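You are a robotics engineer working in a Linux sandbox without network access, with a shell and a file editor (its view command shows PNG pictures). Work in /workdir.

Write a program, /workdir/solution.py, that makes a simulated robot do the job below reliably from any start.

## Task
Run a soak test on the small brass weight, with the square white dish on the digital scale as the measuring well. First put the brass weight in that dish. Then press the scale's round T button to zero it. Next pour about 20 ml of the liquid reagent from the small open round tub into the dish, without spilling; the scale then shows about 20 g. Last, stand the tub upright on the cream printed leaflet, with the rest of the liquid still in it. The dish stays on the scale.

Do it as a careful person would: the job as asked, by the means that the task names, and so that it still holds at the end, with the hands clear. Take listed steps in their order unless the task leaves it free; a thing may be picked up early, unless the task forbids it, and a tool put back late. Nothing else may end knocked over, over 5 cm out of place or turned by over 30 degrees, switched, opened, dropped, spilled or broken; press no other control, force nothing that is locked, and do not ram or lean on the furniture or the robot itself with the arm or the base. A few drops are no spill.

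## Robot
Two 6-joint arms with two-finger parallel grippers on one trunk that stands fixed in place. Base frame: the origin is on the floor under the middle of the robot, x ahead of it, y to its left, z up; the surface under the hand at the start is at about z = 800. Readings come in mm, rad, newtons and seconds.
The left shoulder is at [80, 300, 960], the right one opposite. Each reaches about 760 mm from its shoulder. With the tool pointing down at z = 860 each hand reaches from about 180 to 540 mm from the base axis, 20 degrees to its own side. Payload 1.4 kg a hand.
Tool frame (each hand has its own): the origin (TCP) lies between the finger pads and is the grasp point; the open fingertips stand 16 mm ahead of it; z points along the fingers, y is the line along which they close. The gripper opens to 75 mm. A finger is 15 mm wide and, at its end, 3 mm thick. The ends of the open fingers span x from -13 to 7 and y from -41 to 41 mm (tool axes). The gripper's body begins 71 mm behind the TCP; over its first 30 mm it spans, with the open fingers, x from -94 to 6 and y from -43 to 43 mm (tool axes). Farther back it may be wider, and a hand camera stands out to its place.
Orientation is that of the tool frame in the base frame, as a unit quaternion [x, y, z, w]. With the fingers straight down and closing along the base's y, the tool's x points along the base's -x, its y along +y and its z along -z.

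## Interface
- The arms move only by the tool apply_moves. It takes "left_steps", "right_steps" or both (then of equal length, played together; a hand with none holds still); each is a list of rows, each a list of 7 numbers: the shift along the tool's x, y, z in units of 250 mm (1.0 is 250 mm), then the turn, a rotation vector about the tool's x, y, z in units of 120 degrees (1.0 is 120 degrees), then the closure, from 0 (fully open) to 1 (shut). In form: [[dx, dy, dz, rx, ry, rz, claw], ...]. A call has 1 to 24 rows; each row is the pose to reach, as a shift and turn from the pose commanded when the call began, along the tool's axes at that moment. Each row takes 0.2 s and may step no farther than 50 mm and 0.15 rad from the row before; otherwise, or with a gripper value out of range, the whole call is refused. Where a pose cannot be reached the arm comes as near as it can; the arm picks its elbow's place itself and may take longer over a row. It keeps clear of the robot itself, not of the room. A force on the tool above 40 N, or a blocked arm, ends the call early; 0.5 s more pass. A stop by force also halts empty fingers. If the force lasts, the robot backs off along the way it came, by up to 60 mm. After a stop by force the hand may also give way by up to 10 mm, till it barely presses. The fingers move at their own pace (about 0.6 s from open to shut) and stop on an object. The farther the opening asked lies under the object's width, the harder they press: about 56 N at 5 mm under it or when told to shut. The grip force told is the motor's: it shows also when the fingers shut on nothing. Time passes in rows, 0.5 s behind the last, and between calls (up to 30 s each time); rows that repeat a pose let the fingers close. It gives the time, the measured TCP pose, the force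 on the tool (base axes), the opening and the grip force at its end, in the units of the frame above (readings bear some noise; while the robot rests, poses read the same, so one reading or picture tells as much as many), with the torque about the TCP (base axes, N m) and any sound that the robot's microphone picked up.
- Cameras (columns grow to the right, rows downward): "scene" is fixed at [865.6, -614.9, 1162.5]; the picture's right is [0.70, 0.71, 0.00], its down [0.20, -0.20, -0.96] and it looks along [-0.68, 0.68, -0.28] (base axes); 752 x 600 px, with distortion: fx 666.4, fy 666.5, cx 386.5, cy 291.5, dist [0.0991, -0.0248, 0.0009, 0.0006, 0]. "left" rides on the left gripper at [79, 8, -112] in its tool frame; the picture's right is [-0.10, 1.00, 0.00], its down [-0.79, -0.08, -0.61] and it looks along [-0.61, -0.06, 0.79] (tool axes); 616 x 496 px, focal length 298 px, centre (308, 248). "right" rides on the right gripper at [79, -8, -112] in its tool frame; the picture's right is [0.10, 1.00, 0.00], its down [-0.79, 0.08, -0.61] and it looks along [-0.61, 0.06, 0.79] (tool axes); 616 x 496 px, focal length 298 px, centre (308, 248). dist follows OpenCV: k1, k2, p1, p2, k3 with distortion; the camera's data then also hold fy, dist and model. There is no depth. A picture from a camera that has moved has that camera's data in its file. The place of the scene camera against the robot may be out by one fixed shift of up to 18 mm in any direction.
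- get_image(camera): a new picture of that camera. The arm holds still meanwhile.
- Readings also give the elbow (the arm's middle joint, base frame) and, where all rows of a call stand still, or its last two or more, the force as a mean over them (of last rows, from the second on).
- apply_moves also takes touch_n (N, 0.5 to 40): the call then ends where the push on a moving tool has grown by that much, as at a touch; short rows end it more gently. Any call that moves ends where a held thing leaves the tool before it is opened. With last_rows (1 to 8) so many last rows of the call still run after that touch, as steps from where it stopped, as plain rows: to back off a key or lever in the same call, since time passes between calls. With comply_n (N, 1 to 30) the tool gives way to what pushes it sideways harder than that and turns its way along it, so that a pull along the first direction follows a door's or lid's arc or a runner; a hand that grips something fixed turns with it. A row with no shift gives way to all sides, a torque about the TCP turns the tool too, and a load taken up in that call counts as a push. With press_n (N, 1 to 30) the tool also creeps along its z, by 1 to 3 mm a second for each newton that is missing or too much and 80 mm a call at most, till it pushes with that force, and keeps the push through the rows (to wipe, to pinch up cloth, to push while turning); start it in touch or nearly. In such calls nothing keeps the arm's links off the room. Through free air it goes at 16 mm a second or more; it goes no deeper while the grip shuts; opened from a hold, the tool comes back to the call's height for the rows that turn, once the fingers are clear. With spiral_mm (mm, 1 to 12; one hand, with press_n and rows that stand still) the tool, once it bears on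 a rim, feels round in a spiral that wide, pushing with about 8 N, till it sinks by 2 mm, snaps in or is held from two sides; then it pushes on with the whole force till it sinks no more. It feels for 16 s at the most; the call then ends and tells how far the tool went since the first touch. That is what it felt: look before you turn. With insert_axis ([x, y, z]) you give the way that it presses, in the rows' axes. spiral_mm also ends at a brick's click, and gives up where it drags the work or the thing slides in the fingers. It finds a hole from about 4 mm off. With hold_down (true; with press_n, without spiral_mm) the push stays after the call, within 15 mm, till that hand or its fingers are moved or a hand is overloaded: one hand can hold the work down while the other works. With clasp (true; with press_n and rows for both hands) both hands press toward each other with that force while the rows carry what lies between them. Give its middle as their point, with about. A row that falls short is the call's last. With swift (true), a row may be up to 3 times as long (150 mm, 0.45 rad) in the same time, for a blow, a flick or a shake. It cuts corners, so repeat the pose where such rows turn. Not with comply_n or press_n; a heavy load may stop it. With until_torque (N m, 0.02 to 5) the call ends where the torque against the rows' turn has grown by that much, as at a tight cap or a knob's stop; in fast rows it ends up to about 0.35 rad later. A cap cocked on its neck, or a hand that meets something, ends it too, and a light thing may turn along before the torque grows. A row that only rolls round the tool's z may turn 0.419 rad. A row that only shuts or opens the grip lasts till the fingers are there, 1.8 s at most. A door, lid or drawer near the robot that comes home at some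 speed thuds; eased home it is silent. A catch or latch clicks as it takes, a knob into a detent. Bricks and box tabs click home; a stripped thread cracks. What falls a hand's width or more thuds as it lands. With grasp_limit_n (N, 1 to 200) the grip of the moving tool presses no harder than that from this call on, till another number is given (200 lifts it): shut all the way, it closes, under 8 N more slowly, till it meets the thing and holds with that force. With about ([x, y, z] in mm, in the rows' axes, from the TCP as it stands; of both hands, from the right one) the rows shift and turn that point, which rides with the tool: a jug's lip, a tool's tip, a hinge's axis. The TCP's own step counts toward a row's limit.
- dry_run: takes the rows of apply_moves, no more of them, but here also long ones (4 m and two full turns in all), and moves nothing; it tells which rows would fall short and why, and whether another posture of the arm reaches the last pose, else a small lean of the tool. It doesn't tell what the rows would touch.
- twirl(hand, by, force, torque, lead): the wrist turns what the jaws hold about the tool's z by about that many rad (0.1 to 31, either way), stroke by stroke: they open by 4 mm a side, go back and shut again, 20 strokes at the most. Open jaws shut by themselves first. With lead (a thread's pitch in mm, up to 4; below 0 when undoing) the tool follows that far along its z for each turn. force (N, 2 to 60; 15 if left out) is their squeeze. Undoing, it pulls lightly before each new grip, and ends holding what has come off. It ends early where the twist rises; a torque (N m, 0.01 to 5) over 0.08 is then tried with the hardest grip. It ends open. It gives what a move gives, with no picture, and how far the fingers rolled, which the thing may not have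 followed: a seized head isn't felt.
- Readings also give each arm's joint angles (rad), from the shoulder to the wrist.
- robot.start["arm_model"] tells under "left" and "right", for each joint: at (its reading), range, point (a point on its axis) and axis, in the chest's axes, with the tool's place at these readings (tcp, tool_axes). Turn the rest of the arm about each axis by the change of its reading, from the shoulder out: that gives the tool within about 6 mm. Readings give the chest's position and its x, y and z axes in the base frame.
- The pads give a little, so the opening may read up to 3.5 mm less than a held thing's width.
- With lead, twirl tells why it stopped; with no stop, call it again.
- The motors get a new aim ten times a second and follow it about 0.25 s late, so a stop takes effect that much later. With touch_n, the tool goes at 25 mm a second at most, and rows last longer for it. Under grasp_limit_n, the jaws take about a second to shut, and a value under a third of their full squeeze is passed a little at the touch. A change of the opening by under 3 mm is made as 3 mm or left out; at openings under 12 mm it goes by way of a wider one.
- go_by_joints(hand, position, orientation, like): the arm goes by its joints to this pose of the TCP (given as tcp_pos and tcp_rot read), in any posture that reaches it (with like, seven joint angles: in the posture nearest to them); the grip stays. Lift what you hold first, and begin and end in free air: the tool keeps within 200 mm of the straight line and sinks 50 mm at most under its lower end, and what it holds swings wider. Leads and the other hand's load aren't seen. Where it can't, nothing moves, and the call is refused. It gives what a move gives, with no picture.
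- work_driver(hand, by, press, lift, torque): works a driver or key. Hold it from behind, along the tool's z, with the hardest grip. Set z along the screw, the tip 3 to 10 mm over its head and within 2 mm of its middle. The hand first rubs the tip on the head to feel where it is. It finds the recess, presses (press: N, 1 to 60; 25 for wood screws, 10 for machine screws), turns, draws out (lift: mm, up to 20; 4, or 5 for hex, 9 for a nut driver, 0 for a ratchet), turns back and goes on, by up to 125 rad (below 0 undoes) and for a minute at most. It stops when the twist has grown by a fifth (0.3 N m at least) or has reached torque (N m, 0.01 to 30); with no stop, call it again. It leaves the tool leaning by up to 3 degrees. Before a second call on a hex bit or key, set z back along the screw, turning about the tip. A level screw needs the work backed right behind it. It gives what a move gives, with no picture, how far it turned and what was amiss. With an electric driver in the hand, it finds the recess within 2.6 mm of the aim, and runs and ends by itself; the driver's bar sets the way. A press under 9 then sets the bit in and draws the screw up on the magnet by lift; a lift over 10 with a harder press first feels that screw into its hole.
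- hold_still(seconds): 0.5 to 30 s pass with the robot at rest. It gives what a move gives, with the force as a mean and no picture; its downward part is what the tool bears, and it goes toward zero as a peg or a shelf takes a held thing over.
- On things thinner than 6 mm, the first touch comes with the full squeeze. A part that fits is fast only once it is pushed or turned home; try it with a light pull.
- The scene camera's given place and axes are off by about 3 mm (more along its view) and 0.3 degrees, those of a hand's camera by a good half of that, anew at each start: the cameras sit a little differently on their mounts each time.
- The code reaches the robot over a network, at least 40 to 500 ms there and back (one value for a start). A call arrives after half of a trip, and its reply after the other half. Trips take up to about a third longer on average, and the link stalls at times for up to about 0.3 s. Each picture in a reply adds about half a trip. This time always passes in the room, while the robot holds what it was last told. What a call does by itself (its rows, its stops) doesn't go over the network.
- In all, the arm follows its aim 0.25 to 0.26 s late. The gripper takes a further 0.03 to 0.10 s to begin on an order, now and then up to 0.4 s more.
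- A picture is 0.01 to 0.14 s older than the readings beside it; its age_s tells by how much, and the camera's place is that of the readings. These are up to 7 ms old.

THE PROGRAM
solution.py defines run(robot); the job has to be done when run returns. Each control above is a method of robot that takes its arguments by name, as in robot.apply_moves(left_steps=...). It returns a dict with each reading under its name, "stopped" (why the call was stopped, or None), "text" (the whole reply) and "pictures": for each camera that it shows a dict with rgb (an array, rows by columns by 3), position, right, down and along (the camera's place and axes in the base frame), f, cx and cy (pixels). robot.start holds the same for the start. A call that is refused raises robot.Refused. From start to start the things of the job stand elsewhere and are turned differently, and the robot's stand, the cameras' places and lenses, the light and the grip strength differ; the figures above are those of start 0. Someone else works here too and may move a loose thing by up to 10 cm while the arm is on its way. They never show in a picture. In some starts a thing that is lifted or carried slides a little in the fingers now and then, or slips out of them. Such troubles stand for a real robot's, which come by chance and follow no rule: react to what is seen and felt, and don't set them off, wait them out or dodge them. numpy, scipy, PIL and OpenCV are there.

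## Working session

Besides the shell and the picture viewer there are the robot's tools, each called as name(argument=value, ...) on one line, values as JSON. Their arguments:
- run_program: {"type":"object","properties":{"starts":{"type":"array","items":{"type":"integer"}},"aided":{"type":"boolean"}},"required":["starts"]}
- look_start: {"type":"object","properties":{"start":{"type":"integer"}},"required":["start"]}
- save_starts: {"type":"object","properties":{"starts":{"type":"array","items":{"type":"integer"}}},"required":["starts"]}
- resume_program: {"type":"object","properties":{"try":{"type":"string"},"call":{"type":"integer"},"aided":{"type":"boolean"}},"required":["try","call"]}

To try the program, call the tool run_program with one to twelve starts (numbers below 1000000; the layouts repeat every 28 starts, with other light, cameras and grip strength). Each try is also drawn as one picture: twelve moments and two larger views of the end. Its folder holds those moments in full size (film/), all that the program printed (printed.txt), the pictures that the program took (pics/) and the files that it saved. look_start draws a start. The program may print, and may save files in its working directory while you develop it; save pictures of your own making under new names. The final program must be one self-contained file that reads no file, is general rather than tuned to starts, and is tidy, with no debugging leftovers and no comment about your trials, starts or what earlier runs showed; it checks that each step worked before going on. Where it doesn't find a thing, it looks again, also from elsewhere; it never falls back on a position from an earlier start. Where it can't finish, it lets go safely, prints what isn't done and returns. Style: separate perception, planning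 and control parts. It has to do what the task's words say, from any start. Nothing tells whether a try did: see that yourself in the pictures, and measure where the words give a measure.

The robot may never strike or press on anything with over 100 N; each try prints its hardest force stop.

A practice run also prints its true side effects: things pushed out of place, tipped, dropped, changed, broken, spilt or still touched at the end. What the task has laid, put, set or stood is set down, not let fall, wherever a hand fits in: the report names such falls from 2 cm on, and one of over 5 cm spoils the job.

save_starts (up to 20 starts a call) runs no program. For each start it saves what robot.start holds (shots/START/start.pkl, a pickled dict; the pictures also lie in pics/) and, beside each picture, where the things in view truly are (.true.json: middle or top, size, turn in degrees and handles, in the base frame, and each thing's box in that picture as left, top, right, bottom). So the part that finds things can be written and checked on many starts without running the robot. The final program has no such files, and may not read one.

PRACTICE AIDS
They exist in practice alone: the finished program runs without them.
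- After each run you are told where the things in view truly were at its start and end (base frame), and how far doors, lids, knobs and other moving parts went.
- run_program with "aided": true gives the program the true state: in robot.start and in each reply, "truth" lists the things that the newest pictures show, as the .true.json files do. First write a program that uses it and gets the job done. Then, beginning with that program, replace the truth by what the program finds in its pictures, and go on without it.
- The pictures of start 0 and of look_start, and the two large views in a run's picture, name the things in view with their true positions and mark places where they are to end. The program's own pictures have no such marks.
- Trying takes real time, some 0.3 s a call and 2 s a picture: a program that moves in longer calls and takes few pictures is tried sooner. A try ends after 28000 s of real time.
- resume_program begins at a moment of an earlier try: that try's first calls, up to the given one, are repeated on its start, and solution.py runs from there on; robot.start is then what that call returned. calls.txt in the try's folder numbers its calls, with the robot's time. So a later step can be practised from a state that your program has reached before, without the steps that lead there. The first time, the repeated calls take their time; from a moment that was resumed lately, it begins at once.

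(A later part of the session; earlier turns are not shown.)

```bash
cd /workdir && cat build.sh && wc -l src/* && cat src/a_head.py src/b_percept.py
```

```text
#!/bin/sh
cd /workdir/src
cat a_head.py b_percept.py c_display.py d_plan.py e_control.py f_task.py > ../clean.py
if [ "$1" = clean ]; then cp ../clean.py ../solution.py; else cat ../clean.py z_debug.py > ../solution.py; fi
python3 -m py_compile ../solution.py
  174 src/a_head.py
  455 src/b_percept.py
   83 src/c_display.py
  234 src/d_plan.py
  186 src/e_control.py
  367 src/f_task.py
   47 src/z_debug.py
 1546 total
"""Soak test: weight into the dish, zero the scale, pour 20 g, stand the tub on the leaflet.

Parts, from top to bottom: geometry, perception, planning, control and the task itself.
Lengths are in mm and angles in rad, in the base frame unless said otherwise.
"""
import itertools
from collections import namedtuple

import cv2
import numpy as np
from scipy.spatial.transform import Rotation

DEG = np.pi / 180
UP = np.array([0.0, 0.0, 1.0])
SIDES = ("right", "left")

# Sizes of the things, and heights of their faces where they stand.
TABLE_Z = 800.0
SCALE_SIZE, SCALE_TOP = (170.0, 220.0), TABLE_Z + 18
DISPLAY_AT, DISPLAY_SIZE = (0.0, -86.0), (60.0, 24.0)
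BUTTON_AT, BUTTON_RADIUS, BUTTON_TOP = (55.0, -86.0), 9.0, SCALE_TOP + 3
DISH_SIZE, DISH_FLOOR, DISH_RIM = (100.0, 100.0), SCALE_TOP + 3, SCALE_TOP + 22
LEAFLET_SIZE = (210.0, 150.0)
TUB_RADIUS, TUB_FOOT_RADIUS, TUB_TAPER, TUB_HEIGHT = 33.5, 27.5, 0.107, 57.0
WEIGHT_RADIUS, WEIGHT_HEIGHT = 5.5, 14.0
FULL_OPENING = 75.0
DOSE = 20  # grams to pour


class Setback(Exception):
    """A step did not work out; the message says what was seen."""


# ----------------------------------------------------------------------------- geometry

def turn(vector):
    """Rotation matrix of a rotation vector."""
    return cv2.Rodrigues(np.asarray(vector, float))[0]


def turn_of(matrix):
    """Rotation vector of a rotation matrix."""
    return Rotation.from_matrix(matrix).as_rotvec()


def level(angle):
    """Horizontal unit vector of a heading."""
    return np.array([np.cos(angle), np.sin(angle), 0.0])


def heading_of(vector):
    return np.arctan2(vector[1], vector[0])


def norm(vector):
    return np.linalg.norm(vector, axis=-1)


class Pose(namedtuple("Pose", "p R")):
    """A frame: its origin and its axes (as columns)."""

    def apply(self, points):
        return np.asarray(points, float) @ self.R.T + self.p

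    def local(self, points):
        return (np.asarray(points, float) - self.p) @ self.R

    def shifted(self, shift):
        return Pose(self.p + shift, self.R)

    def twisted(self, twist):
        """Shifted by twist[:3] and turned about its origin by twist[3:]."""
        return Pose(self.p + twist[:3], turn(twist[3:]) @ self.R)

    def twist_to(self, other):
        return np.r_[other.p - self.p, turn_of(other.R @ self.R.T)]

    def times(self, other):
        return Pose(self.apply(other.p), self.R @ other.R)

    def inverse(self):
        return Pose(-self.p @ self.R, self.R.T)


def upright(x, y, yaw=0.0):
    """Frame of a thing that stands level; heights in it are heights above the floor."""
    return Pose(np.array([x, y, 0.0]), turn(UP * yaw))


def tool_pose(point, heading, lean, at=(0, 0, 0)):
    """Fingers down, leaning toward a heading, with the tool's point `at` on `point`."""
    axes = turn(UP * heading) @ turn([0, -lean, 0]) @ np.diag([-1.0, 1.0, -1.0])
    return Pose(point - axes @ at, axes)


def hand_points(side, opening):
    """Points on the skin of a gripper, in its tool frame: each finger, the body, the camera."""
    finger = np.array([[4, 0, 16], [-6, 0, 16], [4, 3, 16], [-6, 3, 16], [6, 0, 0], [-18, 0, 0],
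                       [5, 9, 0], [-15, 7, 0], [7, 0, -30], [-38, 0, -30], [5, 19, -30],
                       [-30, 17, -30], [7, 0, -68], [-66, 0, -68], [5, 36, -64], [-60, 36, -64]])
    finger = finger + [0, opening / 2, 0]
    body = list(itertools.product((7, -44, -94), (-44, 0, 44), (-70, -105)))
    wrist = list(itertools.product((-10, -80), (-35, 35), (-150, -200)))
    camera = list(itertools.product((66, 92), (-14, 14), (-102, -128)))
    return [finger, finger * [1, -1, 1], np.array(body + wrist, float),
            np.array(camera, float) + [0, 8 if side == "left" else -8, 0]]


def tub_radius(height):
    """Radius of the tub's tapered wall below its collar."""
    return TUB_FOOT_RADIUS + TUB_TAPER * height


def tub_points():
    """Points on the tub's wall, from the middle of its foot."""
    ring = np.array([level(a) for a in np.arange(16) * np.pi / 8])
    return np.vstack([ring * TUB_FOOT_RADIUS, ring * TUB_RADIUS + UP * TUB_HEIGHT])


class Chain:
    """Kinematics of one arm, from the model that the robot gives of itself."""

    JOINTS = [0, 1, 3, 4, 5, 6]
    ELBOW_BEND = 0.62  # least reading of the elbow that leaves it clearly bent

    def __init__(self, start, side):
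        model = start["arm_model"][side]
        chest = Pose(np.array(start["chest position"]), np.array(start["chest axes"]).T)
        self.at = np.array(model["at"])[self.JOINTS]
        self.low, self.high = np.array(model["range"])[self.JOINTS].T + [[0.06], [-0.06]]
        self.low[2] = self.ELBOW_BEND
        self.points = chest.apply(model["point"])[self.JOINTS]
        axes = np.array(model["axis"])[self.JOINTS] @ chest.R.T
        self.axes = axes / norm(axes)[:, None]
        self.tool = chest.times(Pose(np.array(model["tcp"]),
                                     turn(turn_of(np.array(model["tool_axes"]).T))))

    def forward(self, joints):
        """The tool's pose and its Jacobian (shift, then turn)."""
        link, points, axes = Pose(np.zeros(3), np.eye(3)), [], []
        for point, axis, angle in zip(self.points, self.axes, joints - self.at):
            points.append(link.apply(point))
            axes.append(link.R @ axis)
            spin = turn(axis * angle)
            link = link.times(Pose(point - spin @ point, spin))
        tool, axes = link.times(self.tool), np.array(axes)
        return tool, np.vstack([np.cross(axes, tool.p - points).T, axes.T])

    @staticmethod
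    def joint_step(jacobian, twist):
        weights = np.array([1, 1, 1, 200, 200, 200])
        scaled = jacobian * weights[:, None]
        return np.linalg.solve(scaled.T @ scaled + 25 * np.eye(6), scaled.T @ (twist * weights))

    def inverse(self, pose):
        """Joint angles that reach the pose with the elbow up, or None."""
        joints = self.at.copy()
        joints[0] = self.azimuth(pose.p)
        for _ in range(16):
            tool, jacobian = self.forward(joints)
            twist = tool.twist_to(pose)
            if norm(twist[:3]) < 0.5 and norm(twist[3:]) < 0.003:
                return joints
            step = self.joint_step(jacobian, twist)
            joints = np.clip(joints + step / max(1, abs(step).max() / 0.5), self.low, self.high)
        return None

    def azimuth(self, point):
        return heading_of(point - self.points[0])

    def radius(self, point):
        return norm((point - self.points[0])[:2])


# ----------------------------------------------------------------------------- perception

class View:
    """One picture, with the camera's place as read and the frame that its error turns about."""

    def __init__(self, camera, picture, pivot=None):
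        self.camera, self.rgb = camera, np.ascontiguousarray(picture["rgb"])
        axes = np.array([picture["right"], picture["down"], picture["along"]], float).T
        eye = Pose(np.array(picture["position"], float), turn(turn_of(axes)))
        self.pivot = pivot or eye
        self.mount = self.pivot.inverse().times(eye)
        self.focal = np.array([picture["f"], picture.get("fy", picture["f"])])
        self.centre = np.array([picture["cx"], picture["cy"]]) - 0.5
        self.lens = picture.get("dist", (0, 0, 0, 0, 0))
        self.soft = cv2.GaussianBlur(np.sqrt(self.rgb.astype(np.float32)), (0, 0), 0.8)
        self.free = np.ones(self.rgb.shape[:2], np.uint8)
        self.correct(np.zeros(6))

    def correct(self, twist):
        self.eye = self.pivot.twisted(twist).times(self.mount)

    def project(self, points):
        """Pixels of points; those behind the camera land far outside the picture."""
        local = self.eye.local(points)
        depth = np.maximum(local[..., 2], 0.2 * norm(local[..., :2]) + 1e-6)
        x, y = local[..., 0] / depth, local[..., 1] / depth
        k1, k2, p1, p2, k3 = self.lens
        r2 = np.minimum(x * x + y * y, 2.0)
        gain = 1 + r2 * (k1 + r2 * (k2 + r2 * k3))
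        return np.stack([x * gain + 2 * p1 * x * y + p2 * (r2 + 2 * x * x),
                         y * gain + 2 * p2 * x * y + p1 * (r2 + 2 * y * y)],
                        -1) * self.focal + self.centre

    def cover(self, mask, points, margin):
        """Blanks in the mask what the hull of the points hides."""
        if self.eye.local(points)[:, 2].max() > 0:
            hull = cv2.convexHull(np.round(self.project(points)).astype(np.int32))
            cv2.fillConvexPoly(mask, hull, 0)
            cv2.polylines(mask, [hull], True, 0, margin)

    @staticmethod
    def sample(image, pixels):
        pixels = pixels.astype(np.float32)
        return cv2.remap(image, pixels[..., 0], pixels[..., 1], cv2.INTER_LINEAR)

    def plan_view(self, image, frame, half, z, step):
        """The image laid out on a level patch about a frame; rows run along the frame's y."""
        x, y = np.meshgrid(*(np.arange(-h, h + step / 2, step) for h in half))
        points = frame.apply(np.stack([x, y, np.full_like(x, z)], -1))
        return self.sample(image, self.project(points)), points


# An outline is rows of: point (3), way along it (3), way across it (3), and whether the
# picture is expected to darken in that last way (1).

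def rounded_box(size, corner, z, darker_outside=True, at=(0, 0), spacing=5.0):
    """Outline of a level rectangle with round corners."""
    rows = []
    for quarter in range(4):
        out, along = level(quarter * np.pi / 2), level((quarter + 1) * np.pi / 2)
        reach, run = (np.roll(size, quarter) / 2) - corner
        count = int(2 * run / spacing)
        rows += [(out * (reach + corner) + along * run * ((2 * i + 1) / count - 1), out)
                 for i in range(count)]
        count = int(corner * np.pi / 2 / spacing * 1.5)
        for i in range(count):
            ray = level((quarter + (i + 0.5) / count) * np.pi / 2)
            rows.append((out * reach + along * run + ray * corner, ray))
    return np.array([np.r_[point + [*at, z], np.cross(UP, out), out, darker_outside]
                     for point, out in rows])


def circle(radius, z, darker_outside=True, at=(0, 0), spacing=5.0):
    return rounded_box((2 * radius, 2 * radius), radius, z, darker_outside, at, spacing)


SCALE_EDGE = rounded_box(SCALE_SIZE, 22, SCALE_TOP - 0.5, spacing=7)
SCALE_MARKS = np.vstack([rounded_box(DISPLAY_SIZE, 0, SCALE_TOP + 0.3, False, DISPLAY_AT, 4),
                         circle(BUTTON_RADIUS, BUTTON_TOP - 1.2, False, BUTTON_AT, 4)])
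DISH_EDGE = rounded_box(DISH_SIZE, 12, DISH_RIM)
LEAFLET_EDGE = rounded_box(LEAFLET_SIZE, 0, TABLE_Z, spacing=7)
TUB_RIM = circle(TUB_RADIUS, TABLE_Z + TUB_HEIGHT)
TUB_BANDS = [(circle(tub_radius(height), TABLE_Z + height), blue_side)
             for height, blue_side in ((5.8, 1), (44.4, 1), (46.3, -1))]


def tub_outline(eye):
    """The tub's rim, the near halves of its blue bands, and its flanks as seen from the eye."""
    facing = lambda ring: ((eye - ring[:, :3]) * ring[:, 6:9]).sum(1) / norm(eye - ring[:, :3])
    parts = [TUB_RIM if eye[2] > TABLE_Z + TUB_HEIGHT + 25 else TUB_RIM[facing(TUB_RIM) > 0.1]]
    if len(parts[0]) < len(TUB_RIM):
        parts[0][:, 6:] = 0, 0, 1, 0
    for ring, blue_side in TUB_BANDS:
        near = ring[facing(ring) > 0.25]
        near[:, 6:9] = UP * blue_side
        parts.append(near)
    for height, hand in itertools.product(np.arange(10, 46, 3.5), (-1, 1)):
        radius = tub_radius(height)
        grazing = (radius + TUB_TAPER * (eye[2] - TABLE_Z - height)) / max(norm(eye[:2]), 1)
        if grazing < 0.8:
            out = level(heading_of(eye) + hand * np.arccos(grazing))
            parts.append([np.r_[out * radius + UP * (TABLE_Z + height), UP + TUB_TAPER * out, out, 0]])
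    return np.vstack(parts)


def outline_of(name, eye):
    """The outline of a thing in its own frame, for an eye given in that frame."""
    if name == "tub":
        return tub_outline(eye)
    return {"scale": np.vstack([SCALE_EDGE, SCALE_MARKS]), "dish": DISH_EDGE,
            "leaflet": LEAFLET_EDGE}[name]


def match_edges(view, free, frame, outline, reach):
    """Seeks the picture's edge across each visible point of an outline, within `reach` pixels.

    Gives the rows seen, their normals in the picture, the edges' offsets and their strengths.
    """
    points = frame.apply(outline[:, :3])
    pixels = view.project(points)
    along = view.project(points + 0.3 * outline[:, 3:6] @ frame.R.T) - pixels
    along /= norm(along)[:, None] + 1e-9
    normal = along[:, ::-1] * [1, -1]
    across = view.project(points + 0.3 * outline[:, 6:9] @ frame.R.T) - pixels
    normal *= np.where((normal * across).sum(1) < 0, -1, 1)[:, None]
    spacing = 0.5 if reach < 5 else 1.0
    steps = np.arange(-reach - spacing, reach + 1.5 * spacing, spacing)
    line = pixels[:, None] + normal[:, None] * steps[:, None]
    clear = view.sample(free, line) > 0
    seen = clear[:, abs(steps) <= 3].all(1)
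    profile = sum(view.sample(view.soft, line + along[:, None] * s) for s in (-2, 0, 2)) / 3
    slope = (profile[:, 2:] - profile[:, :-2]) / (2 * spacing)
    strength = norm(slope) * (clear[:, 2:] & clear[:, :-2])
    strength *= np.where((slope[..., 0] > 0) & (outline[:, 9:] > 0), 0.25, 1)
    steps, rows = steps[1:-1], np.arange(len(points))
    peak = np.zeros_like(strength, bool)
    peak[:, 1:-1] = (strength[:, 1:-1] >= strength[:, :-2]) & (strength[:, 1:-1] > strength[:, 2:])
    best = (peak * np.sqrt(strength) * np.exp(-0.5 * (steps / reach) ** 2)).argmax(1)
    best = np.clip(best, 1, len(steps) - 2)
    before, top, after = (strength[rows, best + k] for k in (-1, 0, 1))
    offset = steps[best] + spacing * np.clip(
        0.5 * (before - after) / np.minimum(before - 2 * top + after, -1e-6), -1, 1)
    return seen, normal[seen], offset[seen], (top * peak[rows, best])[seen]


def sensitivity(view, points, normals, pivot, middle):
    """How points shift along normals in the picture per camera twist and per x, y, yaw."""
    pixels = view.project(points)
    pull = np.stack([((view.project(points + 0.1 * axis) - pixels) * normals).sum(1) / 0.1
                     for axis in np.eye(3)], 1)
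    return np.c_[-pull, -np.cross(points - pivot, pull), pull[:, :2],
                 np.cross(points - middle, pull)[:, 2]]


# A fit holds nine values (the camera's twist and the thing's x, y, yaw), what the picture
# tells about them (in information form) and how much of the thing bore it out.
Fit = namedtuple("Fit", "values information evidence share seen")


def fit_outline(view, free, name, values, prior, spread, reaches):
    """Draws the outline of a thing onto the picture's edges, starting from `values`."""
    stiffness = np.linalg.inv(spread)
    for reach in reaches:
        view.correct(values[:6])
        frame = upright(*values[6:])
        outline = outline_of(name, frame.local(view.eye.p))
        seen, normals, offsets, strength = match_edges(view, free, frame, outline, reach)
        if seen.sum() < 20:
            return None
        points = frame.apply(outline[seen, :3])
        jacobian = sensitivity(view, points, normals, view.pivot.p + values[:3], frame.p)
        step = np.zeros(9)
        for _ in range(4):
            miss = offsets - jacobian @ step
            weights = (strength > 0.2) / (1 + (miss / (0.3 * reach)) ** 2) * 40 / len(points)
            information = jacobian.T @ (jacobian * weights[:, None])
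            evidence = jacobian.T @ (weights * offsets)
            step = np.linalg.solve(information + stiffness,
                                   evidence + stiffness @ (prior - values))
        evidence = evidence + information @ values
        values = values + step
    tolerance = np.maximum(1.0, 0.6 * view.focal[0] / norm(points - view.eye.p))
    good = (abs(offsets - jacobian @ step) < tolerance) & (strength > 0.3)
    return Fit(values, information, evidence, good.mean(), seen.mean())


def outline_guesses(view, free, name, middle, half, count):
    """Likely x, y, yaw of a thing within `half` of a middle, from the edges in plan view."""
    edge = {"scale": SCALE_EDGE, "dish": DISH_EDGE, "leaflet": LEAFLET_EDGE, "tub": TUB_RIM}[name]
    size = norm(edge[:, :2]).max()
    step = 4.0 if size > 100 else 2.0
    pad = int(size / step) + 2
    patch = [upright(*middle), (half + pad * step,) * 2, edge[0, 2], step]
    red, points = view.plan_view(cv2.GaussianBlur(view.soft[..., 0], (0, 0), 1.0), *patch)
    clear = cv2.erode(view.plan_view(free, *patch)[0], np.ones((3, 3), np.uint8))
    slope = np.stack([cv2.Sobel(red, cv2.CV_32F, *axis) for axis in ((1, 0), (0, 1))], -1) / 8
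    slope *= (clear / (norm(slope) + 0.3))[..., None]
    slope = cv2.GaussianBlur(slope, (0, 0), 1.3 if size > 100 else 0.7)
    span = len(red) - 2 * pad
    yaws = np.arange(0, {"tub": 1, "dish": 90}.get(name, 180), 5) * DEG
    scores = np.zeros((len(yaws), span, span), np.float32)
    for score, yaw in zip(scores, yaws):
        axes = turn(UP * yaw)[:2, :2]
        for row in edge[::2]:
            x, y = np.round(axes @ row[:2] / step).astype(int) + pad
            out = (axes @ row[6:8]).astype(np.float32)
            window = slope[y:y + span, x:x + span]
            score -= window[..., 0] * out[0] + window[..., 1] * out[1]
    best, guesses = scores.max(0), []
    for _ in range(count):
        y, x = np.unravel_index(best.argmax(), best.shape)
        yaw = yaws[scores[:, y, x].argmax()]
        guesses += [np.r_[points[y + pad, x + pad, :2], yaw + flip]
                    for flip in ((0, -np.pi) if name == "scale" else (0,))]
        cv2.circle(best, (int(x), int(y)), int(size / step / 3), -1e3, -1)
    return guesses


def brass_spots(view, middle, half, z):
    """Places at height z of brass-coloured spots of the weight's size, the likeliest first."""
    step = 0.5 if half < 80 else 1.0
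    patch = [upright(*middle), (half, half), z, step]
    colour, points = view.plan_view(view.soft, *patch)
    clear = view.plan_view(view.free, *patch)[0]
    colour = colour ** 2 + 6
    warmth = np.log((colour[..., 0] + colour[..., 1]) / (2 * colour[..., 2]))
    warmth = cv2.GaussianBlur(warmth, (0, 0), 0.8 / step)
    window = np.ones((int(26 / step) | 1,) * 2, np.uint8)
    rise = cv2.morphologyEx(warmth, cv2.MORPH_TOPHAT, window) * clear
    spots = []
    for _ in range(25):
        y, x = np.unravel_index(rise.argmax(), rise.shape)
        height = rise[y, x]
        if height < 0.4:
            break
        labels = cv2.connectedComponents((warmth > warmth[y, x] - 0.55 * height).astype(np.uint8))[1]
        spot = labels == labels[y, x]
        rise[cv2.dilate(spot.astype(np.uint8), window[:5, :5]) > 0] = 0
        ray = points[y, x] - view.eye.p
        length = 2 * WEIGHT_RADIUS + WEIGHT_HEIGHT * norm(ray[:2]) / abs(ray[2])
        area = spot.sum() * step ** 2 / (2 * WEIGHT_RADIUS * (length - 2.4))
        if not 0.4 < area < 1.9 or not clear[spot].all():
            continue
        place = points[spot].mean(0)
        red, green, _ = colour[spot].mean(0)
        if 0.6 < green / red < 1.05 and norm(points[spot] - place).max() < 0.7 * length + 3:
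            spots.append((abs(np.log(area)) - height, place))
    return [place for _, place in sorted(spots, key=lambda spot: spot[0])]


class World:
    """Where the things stand and how far each camera is from where it is read.

    One Kalman filter holds both, so a thing of known shape seen from a hand corrects that
    hand's pose. An arm's error is made of fixed parts (a twist of its base, a twist of its
    tool, offsets of its joints), a twist that wanders with the posture, and the joints' play.
    """

    THINGS = ("scale", "dish", "leaflet", "tub", "weight")
    ARM_SPREAD = np.r_[[7.0] * 3, [0.5 * DEG] * 3, [1.8] * 3, [0.2 * DEG] * 3,
                       np.array([0.2, 0.8, 0.4, 3.0, 2.0, 3.0]) * DEG,
                       [1.2] * 3, [0.3 * DEG] * 3, np.array([3, 1, 1, 1, 1, 1]) * 0.05 * DEG]
    SCENE_SPREAD = np.r_[[10.0] * 3, [0.3 * DEG] * 3]
    LOOSE = np.array([150.0, 150.0, 1.0])
    TABLE_MIDDLE, TABLE_HALF = (450.0, -100.0), 480.0

    def __init__(self, chains):
        self.chains, self.slots, spreads = chains, {}, []
        for name, spread in ([(side, self.ARM_SPREAD) for side in SIDES]
                             + [("scene", self.SCENE_SPREAD)]
                             + [(thing, self.LOOSE) for thing in self.THINGS]):
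            self.slots[name] = np.arange(len(spread)) + len(spreads)
            spreads += list(spread)
        self.mean, self.cov = np.zeros(len(spreads)), np.diag(np.square(spreads))
        self.joints = {side: chains[side].at for side in SIDES}
        self.known = set()

    # -- the arms' errors

    def arm_moved(self, side, joints):
        change = joints - self.joints[side]
        self.joints[side] = joints
        keep = np.exp(-np.r_[np.zeros(18), [norm(change) / 4] * 6, abs(change) / 0.03])
        slots = self.slots[side]
        self.mean[slots] *= keep
        self.cov[slots] *= keep[:, None]
        self.cov[:, slots] *= keep
        self.cov[slots, slots] += (1 - keep ** 2) * self.ARM_SPREAD ** 2

    def error_map(self, camera, joints=None):
        """Matrix that turns the state into the twist from a camera's read pose to its true one."""
        matrix = np.zeros((6, len(self.mean)))
        if camera == "scene":
            matrix[:, self.slots[camera]] = np.eye(6)
        else:
            chain, slots = self.chains[camera], self.slots[camera]
            joints = self.joints[camera] if joints is None else joints
            tool, jacobian = chain.forward(joints + self.mean[slots[12:18]] / 2)
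            base = np.eye(6)
            base[:3, 3:] = np.cross(tool.p - chain.points[0], np.eye(3))
            matrix[:, slots] = np.hstack([base, np.kron(np.eye(2), tool.R), jacobian,
                                          np.eye(6), jacobian])
        return matrix

    def error(self, camera, joints=None):
        return self.error_map(camera, joints) @ self.mean

    def felt(self, side, arm, too_high):
        """Takes in a touch: the tool's point at `arm` from the TCP was believed this much too high."""
        row = np.r_[UP, np.cross(arm, UP)] @ self.error_map(side)
        self.absorb(row[None], np.array([[1.0]]), np.array([row @ self.mean - too_high]))

    def absorb(self, matrix, information, evidence):
        spread = matrix @ self.cov @ matrix.T
        gain = self.cov @ matrix.T @ np.linalg.inv(np.eye(len(matrix)) + information @ spread)
        self.mean = self.mean + gain @ (evidence - information @ matrix @ self.mean)
        self.cov = self.cov - gain @ information @ matrix @ self.cov
        self.cov = (self.cov + self.cov.T) / 2

    # -- the things

    def frame(self, name):
        return upright(*self.mean[self.slots[name]])

    def place(self, name, z, at=(0, 0)):
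        return self.frame(name).apply([*at, z])

    def put(self, name, values, spread=LOOSE):
        slots = self.slots[name]
        self.mean[slots] = values
        self.cov[slots] = 0
        self.cov[:, slots] = 0
        self.cov[slots, slots] = np.square(spread)
        self.known.add(name)

    def floor_at(self, point):
        """Height of the face that a small thing would stand on at this place."""
        for name, size, z in (("dish", DISH_SIZE, DISH_FLOOR), ("scale", SCALE_SIZE, SCALE_TOP)):
            if name in self.known and (2 * abs(self.frame(name).local(point)[:2]) < size).all():
                return z
        return TABLE_Z

    def belief(self, view, name):
        """Map from the state to a fit's nine values, with their mean and covariance."""
        matrix = np.vstack([self.error_map(view.camera), np.eye(len(self.mean))[self.slots[name]]])
        return matrix, matrix @ self.mean, matrix @ self.cov @ matrix.T

    def loosened(self, spread):
        loose = np.diag(np.r_[np.zeros(6), self.LOOSE ** 2])
        loose[:6, :6] = spread[:6, :6]
        return loose

    def take_in(self, view, name, fit):
        """Adds a fit to the belief; a thing seen far from where it was believed has been moved."""
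        matrix, prior, spread = self.belief(view, name)
        period = {"scale": 2 * np.pi, "dish": np.pi / 2, "leaflet": np.pi}.get(name, 1e-9)
        spin = np.eye(9)[8] * np.round((prior[8] - fit.values[8]) / period) * period
        values, evidence = fit.values + spin, fit.evidence + fit.information @ spin
        gap = values - prior
        surprise = gap @ fit.information @ np.linalg.solve(np.eye(9) + spread @ fit.information, gap)
        if name not in self.known or surprise > 30:
            self.put(name, values[6:])
        self.absorb(matrix, fit.information, evidence)
        view.correct(self.error(view.camera))

    def clear_of_others(self, view, name):
        """The view's free pixels, less those where a taller thing may hide this one."""
        free = view.free.copy()
        view.correct(self.error(view.camera))
        if "dish" in self.known and name in ("scale", "leaflet"):
            rim = self.frame("dish").apply(DISH_EDGE[::3, :3])
            view.cover(free, np.vstack([rim, rim - UP * (DISH_RIM - SCALE_TOP)]), 1)
        if "tub" in self.known and name != "tub":
            view.cover(free, self.place("tub", TABLE_Z) + tub_points(), 1)
        return free

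    def locate(self, view, name):
        """Looks for a thing in a picture: where it is believed, then all over. True if found."""
        if name == "weight":
            return self.locate_weight(view)
        free = self.clear_of_others(view, name)
        _, prior, spread = self.belief(view, name)
        fits = []
        if name in self.known:
            fits = [fit_outline(view, free, name, prior, prior, spread, reaches)
                    for reaches in ((4, 3, 2, 2), (14, 10, 6, 4, 3, 2, 2))]
            fits = [fit for fit in fits if fit and fit.share > 0.7 and fit.seen > 0.3]
        if not any(fit.share > 0.8 for fit in fits):
            fits += self.search(view, free, name, prior, self.loosened(spread))
        if fits:
            self.take_in(view, name, max(fits, key=lambda fit: fit.share))
        else:
            view.correct(prior[:6])
        return bool(fits)

    def search(self, view, free, name, prior, spread):
        if name == "dish":
            if "scale" not in self.known:
                return []
            middle, half = self.frame("scale").p[:2], 70.0
        elif name in self.known:
            middle, half = prior[6:8], 160.0
        else:
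            middle, half = self.TABLE_MIDDLE, self.TABLE_HALF
        tilts = [np.zeros(6)]
        doubt = np.sqrt(spread[3, 3] + spread[4, 4])
        if doubt > 2 * DEG:
            tilts += [np.r_[0, 0, 0, level(k * np.pi / 3) * doubt] for k in range(6)]
        fits = []
        for tilt in tilts:
            view.correct(prior[:6] + tilt)
            for guess in outline_guesses(view, free, name, middle, half, 3):
                fit = fit_outline(view, free, name, np.r_[prior[:6] + tilt, guess],
                                  np.r_[prior[:6], guess], spread, (12, 9, 6, 4, 3, 2, 2))
                if fit and fit.share > 0.72 and fit.seen > 0.55:
                    fits.append(fit)
            if any(fit.share > 0.85 for fit in fits):
                break
        return fits

    def locate_weight(self, view):
        _, prior, spread = self.belief(view, "weight")
        view.correct(prior[:6])
        areas = [(self.TABLE_MIDDLE, self.TABLE_HALF)]
        if "weight" in self.known:
            areas = [(prior[6:8], 50.0), (prior[6:8], 180.0)]
        for middle, half in areas:
            z = self.floor_at(np.r_[middle, 0]) + WEIGHT_HEIGHT / 2
            for spot in brass_spots(view, middle, half, z):
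                ray = spot - view.eye.p
                spot = spot + ray * (self.floor_at(spot) + WEIGHT_HEIGHT / 2 - z) / ray[2]
                if min(chain.radius(spot) for chain in self.chains.values()) < 680:
                    values = np.r_[prior[:6], spot[:2], 0]
                    jacobian = sensitivity(view, np.array([spot, spot]), np.eye(2),
                                           view.pivot.p + prior[:3], spot)
                    blur = 0.7 + 0.7 * view.focal[0] / norm(ray)
                    information = jacobian.T @ jacobian / blur ** 2
                    self.take_in(view, "weight", Fit(values, information, information @ values, 1, 1))
                    return True
        return False


def seen_hold(view, hold):
    """The tool's pose in the held tub's frame, from the hand's own picture; None if unclear."""
    foot = Pose(UP * TABLE_Z, np.eye(3))
    view.pivot = foot.times(hold)
    spread = np.diag(np.r_[5, 2, 5, 2 * DEG, 8 * DEG, 0.1 * DEG, [1e-3] * 3] ** 2)
    starts = [np.r_[0, 0, rise, 0, pitch * DEG, np.zeros(4)]
              for rise, pitch in itertools.product((0, 5, -5), (0, 8, -8))]
    fits = [fit_outline(view, view.bare, "tub", start, np.zeros(9), spread, (12, 8, 5, 3, 2, 2))
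            for start in starts]
    fit = max(filter(None, fits), key=lambda fit: fit.share, default=None)
    return hold.twisted(fit.values[:6]) if fit and fit.share > 0.6 else None
```

```bash
cd /workdir && cat src/c_display.py src/d_plan.py
```

```text
def oval(x, y, half_width, half_height):
    return [(x + half_width * np.cos(a), y + half_height * np.sin(a))
            for a in np.linspace(0, 2 * np.pi, 17)]


# The display's characters: width of the cell and the middle lines of the strokes.
SIX = [(9.3, 12.9), (8.3, 13.5), (6.3, 13.9), (3.4, 12.9), (2.2, 9.2), (2.0, 5.8), (3.2, 2.3),
       (6.1, 1.1), (9.2, 2.1), (10.2, 5.1), (9.1, 7.5), (6.5, 8.4), (3.4, 8.0), (2.4, 5.6)]
GLYPHS = {
    "0": (12.2, [[(6.1, 14), (3.4, 13), (2.4, 9.9), (2.4, 5.1), (3.4, 2), (6.1, 1), (8.8, 2),
                  (9.8, 5.1), (9.8, 9.9), (8.8, 13), (6.1, 14)]]),
    "1": (12.2, [[(2.8, 12.2), (5.9, 13.6), (6.7, 13.7), (6.7, 1.3)], [(3.1, 1.3), (10.2, 1.3)]]),
    "2": (12.2, [[(2.4, 12), (3.4, 13.1), (6, 13.8), (8.6, 13.2), (10, 10.9), (8.5, 8.2),
                  (4.2, 4.6), (2.1, 1.4), (10.2, 1.3)]]),
    "3": (12.2, [[(2.4, 12), (3.5, 13.4), (6, 14.1), (8.9, 13.3), (9.8, 11.2), (8.1, 8.2),
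                  (5.7, 7.6), (8.3, 7.1), (10.2, 4.3), (9.1, 1.7), (6, 1), (3.3, 1.8), (2.2, 3.3)]]),
    "4": (12.2, [[(8.6, 1.1), (8.6, 13.8), (7.2, 13.8), (1.4, 5), (1.5, 4.4), (10.7, 4.2)]]),
    "5": (12.2, [[(9, 13.9), (2.8, 13.8), (2.5, 8.2), (4.3, 8.5), (6.8, 8.6), (9.2, 7.6), (10.3, 5),
                  (9.2, 2), (6.1, 1), (3.5, 1.7), (2.2, 2.6)]]),
    "6": (12.2, [SIX]),
    "7": (12.2, [[(2, 13.9), (10.2, 13.9), (7.3, 8.8), (5.3, 5), (4.6, 1.2)]]),
    "8": (12.2, [oval(6.1, 11.0, 3.7, 2.9), oval(6.1, 4.3, 4.1, 3.3)]),
    "9": (12.2, [[(12.2 - x, 15 - y) for x, y in SIX]]),
    "-": (7.3, [[(2.1, 5.8), (5.2, 5.8)]]),
    " ": (6.1, []),
    "g": (13.4, [oval(6.2, 5.9, 4.0, 4.6),
                 [(10.6, 10.4), (10.5, 0), (9.4, -2.5), (6.6, -3.4), (4.1, -3), (3, -2.4)]]),
}


class Display:
    """Reads the scale's display by comparing it with every number that it might show."""

    STEP, HALF, SLACK = 0.5, (27.0, 10.5), 2.5
    TEXT_AT, STROKE = (0.5, -4.9), 2.6
    NUMBERS = range(-45, 100)

    def __init__(self):
        self.patterns = [self.drawn(f"{number} g") for number in self.NUMBERS]

    def drawn(self, text):
        fine = 4 / self.STEP
        size = [int(2 * half / self.STEP) + 1 for half in self.HALF]
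        canvas = np.zeros((4 * size[1], 4 * size[0]), np.uint8)
        origin = np.add(self.HALF, self.TEXT_AT) - [sum(GLYPHS[sign][0] for sign in text) / 2, 0]
        for width, strokes in (GLYPHS[sign] for sign in text):
            lines = [np.round((stroke + origin) * fine + 1.5).astype(np.int32) for stroke in strokes]
            cv2.polylines(canvas, lines, False, 1, int(self.STROKE * fine))
            origin[0] += width
        return cv2.resize(canvas.astype(np.float32), size, interpolation=cv2.INTER_AREA)

    def read(self, view, scale):
        """The number that a picture shows; None if it is hidden or unclear."""
        frame = Pose(scale.apply([*DISPLAY_AT, 0]), scale.R)
        patch = [frame, np.add(self.HALF, self.SLACK), SCALE_TOP + 0.3, self.STEP]
        if view.plan_view(view.free, *patch)[0][4:-4, 10:-10].mean() < 0.98:
            return None
        green, points = view.plan_view(view.rgb[..., 1].astype(np.float32), *patch)
        pixels = view.project(points[[0, 0, 1], [0, 1, 0]])
        number, likeness, lead = self.match(green, pixels[1:] - pixels[0])
        return number if likeness > 0.85 and lead > 0.3 else None

    def match(self, patch, pixel_steps):
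        """The likeliest number, its likeness, and its lead over the next (1 for a perfect copy).

        `pixel_steps` tells how far a column and a row of the patch lead in the picture.
        """
        disc = cv2.getStructuringElement(cv2.MORPH_ELLIPSE, (19, 19))
        ink = cv2.morphologyEx(cv2.GaussianBlur(patch, (0, 0), 0.5), cv2.MORPH_BLACKHAT, disc)
        offsets = np.stack(np.meshgrid(np.arange(-7, 8), np.arange(-7, 8)), -1)
        blur = np.exp(-0.5 * (norm(offsets @ pixel_steps) / 0.75) ** 2)
        patterns = [cv2.filter2D(pattern, -1, blur / blur.sum()) for pattern in self.patterns]

        def likeness(image, pattern):
            return cv2.matchTemplate(image, pattern, cv2.TM_CCOEFF_NORMED).max()

        scores = np.array([likeness(ink, pattern) for pattern in patterns])
        best, *rivals = np.argsort(-scores)[:5]
        lead = min((scores[best] - scores[rival]) / (1 - likeness(patterns[best], patterns[rival]))
                   for rival in rivals)
        return self.NUMBERS[best], scores[best], lead


# ----------------------------------------------------------------------------- planning

WEIGHT_GRIP = np.array([-2.0, 0.0, 10.5])  # tool point that goes on the weight's middle
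TUB_GRIP = np.array([-3.0, 0.0, 2.0])      # tool point that goes on the tub's axis...
TUB_GRIP_HEIGHT = 31.0                     # ...this high above its foot
FINGERTIP = np.array([3.0, 0.0, 16.0])
WEIGHT_OPENING = 40.0
TUB_STANDOFFS = (85.0, 50.0, 0.0)
STEEPEST_POUR = 80 * DEG

# Where the tub's lip hangs, the heading of the hand, and the way that the tub tips from that.
Pour = namedtuple("Pour", "spot heading aside")


def hand_skin(side, opening):
    """The gripper's points, with more between them so that nothing fits through."""
    return np.vstack([np.unique((part[:, None] + part).reshape(-1, 3) / 2, axis=0)
                      for part in hand_points(side, opening)])


def lowest_gap(points, z):
    return points[:, 2].min() - z


def line_between(start, end, shares):
    twist = start.twist_to(end)
    return [start.twisted(twist * share) for share in shares]


def next_tilt_step(tilt, poured):
    """How much farther to tip the tub: briskly till it runs, then by less and less."""
    if poured == 0:
        return (8 if tilt < 15 * DEG else 3) * DEG
    grams_per_degree = 2.6
    return np.clip((DOSE - poured) / grams_per_degree * 0.8, 0.5, 3) * DEG


class Planner:
    """Chooses poses that an arm can reach with room around the hand. Moves nothing."""

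    def __init__(self, world):
        self.world, self.chains = world, world.chains

    def joints_for(self, side, pose):
        """Joint readings at which the tool truly has this pose, or None."""
        joints = None
        for _ in range(2):
            joints = self.chains[side].inverse(pose.twisted(-self.world.error(side, joints)))
            if joints is None:
                break
        return joints

    def reaches(self, side, *poses):
        return all(self.joints_for(side, pose) is not None for pose in poses)

    def obstacles(self, points, ignore=()):
        """For each standing thing: how far the points are beside it, and the height of its top."""
        for name, size, top in (("scale", SCALE_SIZE, BUTTON_TOP), ("dish", DISH_SIZE, DISH_RIM),
                                ("tub", None, TABLE_Z + TUB_HEIGHT)):
            if name in self.world.known and name not in ignore:
                local = abs(self.world.frame(name).local(points)[:, :2])
                yield (norm(local) - TUB_RADIUS if size is None
                       else (local - np.divide(size, 2)).max(1)), top

    def room(self, points, ignore=()):
        """Least distance from the points to the table and to what stands on it."""
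        gaps = [np.maximum(beside, points[:, 2] - top).min()
                for beside, top in self.obstacles(points, ignore)]
        return min(gaps + [np.inf if "table" in ignore else lowest_gap(points, TABLE_Z)])

    def route(self, side, start, end, skin, margin):
        """Poses to pass on the way to `end`: straight if there is room, else over the top."""
        needed = min(margin, *(self.room(pose.apply(skin)) - 1 for pose in (start, end)))
        lowest = min(start.p[2], end.p[2])
        for height in (0, 15, 30, 45, 60, 80, 100, 130):
            stops = [start] + [pose.shifted(UP * (lowest + height - pose.p[2]))
                               for pose in (start, end) if pose.p[2] < lowest + height - 1] + [end]
            passed = [pose for leg in zip(stops, stops[1:])
                      for pose in line_between(*leg, np.linspace(0, 1, 15))]
            if (all(self.room(pose.apply(skin)) >= needed for pose in passed)
                    and self.reaches(side, *stops[1:-1])):
                return stops[1:]
        raise Setback("no free way for the %s hand" % side)

    def nearer_side(self, point):
        return sorted(SIDES, key=lambda side: self.chains[side].radius(point))

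    # -- looking

    def surveys(self, side):
        """Poses that between them show all the table within an arm's reach."""
        inward = 1 if side == "right" else -1
        for azimuth, radius, height, lean in ((18, 290, 290, 23), (0, 230, 220, 6),
                                              (40, 300, 280, 26), (35, 230, 220, 6),
                                              (-15, 290, 290, 23), (-30, 230, 220, 6)):
            point = self.chains[side].points[0] + level(inward * azimuth * DEG) * radius
            yield tool_pose(np.r_[point[:2], TABLE_Z + height], inward * azimuth * DEG, lean * DEG)

    def viewpoints(self, side, target, distances, elevations, swings=(0,)):
        """Poses whose camera sees the target in the part of its picture that the fingers leave."""
        skin = hand_skin(side, FULL_OPENING)
        for swing, distance, elevation in itertools.product(swings, distances, elevations):
            heading = self.chains[side].azimuth(target) + swing * DEG
            back = UP * np.sin(elevation * DEG) - level(heading) * np.cos(elevation * DEG)
            pose = tool_pose(target + back * distance, heading, (77 - elevation) * DEG,
                             hand_points(side, 0)[3].mean(0))
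            if self.room(pose.apply(skin)) > 30 and self.reaches(side, pose):
                yield pose

    def display_viewpoints(self, side, busy):
        """Poses that see the display past the points in `busy`, and keep clear of them."""
        target = self.world.place("scale", SCALE_TOP, DISPLAY_AT)
        outward = 1 if side == "right" else -1
        skin, eye = hand_skin(side, 0)[::3], hand_points(side, 0)[3].mean(0)
        corners = [self.world.place("scale", SCALE_TOP, np.add(DISPLAY_AT, (x, 0)))
                   for x in (-25, 25)]
        for elevations in ((40,), (52,), (33,)):
            for swing in (45, 25, 60, 5):
                for pose in self.viewpoints(side, target, (230, 280), elevations, [outward * swing]):
                    sight = np.vstack([np.linspace(corner, pose.apply(eye), 15) for corner in corners])
                    if (norm(pose.apply(skin)[:, None] - busy).min() > 55
                            and norm(sight[:, None] - busy).min() > 20):
                        yield pose
                        break

    # -- the weight and the button

    def weight_pose(self, side, point, lean, hover, ignore):
        """A grip pose for the weight at a point, with room for the open fingers, or None."""
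        skin = hand_skin(side, WEIGHT_OPENING)
        options = []
        for swing in (0, 20, -20, 40, -40, 60, -60):
            heading = self.chains[side].azimuth(point) + swing * DEG
            pose = tool_pose(point, heading, lean, WEIGHT_GRIP)
            room = min(self.room(pose.apply(skin), ignore), 12)
            if room > 2 and self.reaches(side, pose.shifted(UP * hover), pose):
                options.append((room, pose))
                if room == 12:
                    break
        return max(options, key=lambda option: option[0])[1] if options else None

    def weight_pick(self, side, lean):
        point = self.world.place("weight", 0)
        floor = self.world.floor_at(point)
        ignore = ("table",) if floor == TABLE_Z else ("table", "scale")
        return self.weight_pose(side, point + UP * (floor + WEIGHT_HEIGHT / 2), lean, 45, ignore)

    def weight_drop(self, side, lean):
        middle = self.world.place("dish", DISH_FLOOR + WEIGHT_HEIGHT / 2)
        point = middle - level(self.chains[side].azimuth(middle)) * 8
        return self.weight_pose(side, point, lean, 45, ("scale", "dish"))

    def weight_hand(self):
        """The hand and the lean that serve both to take the weight and to set it in the dish."""
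        for side in self.nearer_side(self.world.place("weight", 0)):
            for lean in np.arange(15, 51, 5) * DEG:
                if self.weight_drop(side, lean - 2 * DEG) and self.weight_pick(side, lean):
                    return side, lean
        raise Setback("no hand reaches both the weight and the dish")

    def button_press(self, side):
        point = self.world.place("scale", BUTTON_TOP, BUTTON_AT)
        skin = hand_skin(side, 0)
        for lean, swing in itertools.product(np.arange(15, 51, 5), (0, 25, -25)):
            heading = self.chains[side].azimuth(point) + swing * DEG
            pose = tool_pose(point, heading, lean * DEG, FINGERTIP)
            if (self.room(pose.apply(skin), ("scale",)) > 10
                    and self.reaches(side, pose.shifted(UP * 50), pose)):
                return pose
        raise Setback("the button is out of reach")

    # -- the tub; `hold` is the tool's pose in the frame of the tub's foot

    def tub_stance(self, side, foot, hold):
        """A frame for the standing tub at which the open hand has room to come and go, or None."""
        skin = hand_skin(side, FULL_OPENING)
        options = []
        for swing in (0, 12, -12, 25, -25, 40, -40):
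            tub = Pose(foot, turn(UP * (self.chains[side].azimuth(foot) + swing * DEG)))
            grip = tub.times(hold)
            poses = [grip.shifted(-grip.R[:, 2] * standoff) for standoff in TUB_STANDOFFS]
            room = min(*(self.room(pose.apply(skin), ("tub", "table")) for pose in poses), 12)
            if room > 3 and self.reaches(side, *poses, grip.shifted(UP * 60)):
                options.append((room, tub))
                if room == 12:
                    break
        return max(options, key=lambda option: option[0])[1] if options else None

    def leaflet_stance(self, side, hold):
        middle = self.world.place("leaflet", TABLE_Z)
        for nearer in (0, 15, 30):
            tub = self.tub_stance(side, middle - level(self.chains[side].azimuth(middle)) * nearer, hold)
            if tub and self.room(tub.apply(tub_points()), ("tub", "table")) > 8:
                return tub
        return None

    def pour_pose(self, side, pour, hold, tilt):
        """The tool's pose with the tub tipped over its lip, as low over the dish as is safe."""
        axes = turn(level(pour.heading + pour.aside + np.pi / 2) * tilt) @ turn(UP * pour.heading)
        lip = level(pour.aside) * TUB_RADIUS + UP * TUB_HEIGHT
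        tub = Pose(np.r_[pour.spot, DISH_RIM + 25] - axes @ lip, axes)
        points = np.vstack([tub.apply(tub_points()),
                            tub.times(hold).apply(hand_skin(side, 2 * TUB_RADIUS))])
        lift = max([(top + 16 - np.maximum(beside - 15, 0) - points[:, 2]).max()
                    for beside, top in self.obstacles(points, ("tub",))] + [0])
        return tub.shifted(UP * lift).times(hold)

    def pour(self, side, hold):
        """A way to tip the tub so that the stream passes ahead of the lower finger, or None."""
        middle = self.world.place("dish", 0)
        azimuth = self.chains[side].azimuth(middle)
        inward = 1 if side == "right" else -1
        for steepest in (STEEPEST_POUR, STEEPEST_POUR - 12 * DEG):
            for aside, nearer, swing in itertools.product((62, 70, 78, 86), (6, 20), (0, -15, -30)):
                heading, aside = azimuth + inward * swing * DEG, inward * aside * DEG
                spot = middle - level(azimuth) * nearer - level(heading + aside) * 6
                pour = Pour(spot[:2], heading, aside)
                if all(self.reaches(side, self.pour_pose(side, pour, hold, share * steepest))
                       for share in (1, 0.7, 0.35, 0)):
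                    return pour
        return None

    def tub_hand(self):
        """The hand and the hold that serve to take the tub, to pour and to set it down."""
        foot = self.world.place("tub", TABLE_Z)
        for side in self.nearer_side(self.world.place("leaflet", 0)):
            for lean in (55, 50, 58, 44):
                hold = tool_pose(UP * TUB_GRIP_HEIGHT, 0, lean * DEG, TUB_GRIP)
                if (self.tub_stance(side, foot, hold) and self.leaflet_stance(side, hold)
                        and self.pour(side, hold)):
                    return side, hold
        raise Setback("no hand reaches the tub, the dish and the leaflet")
```

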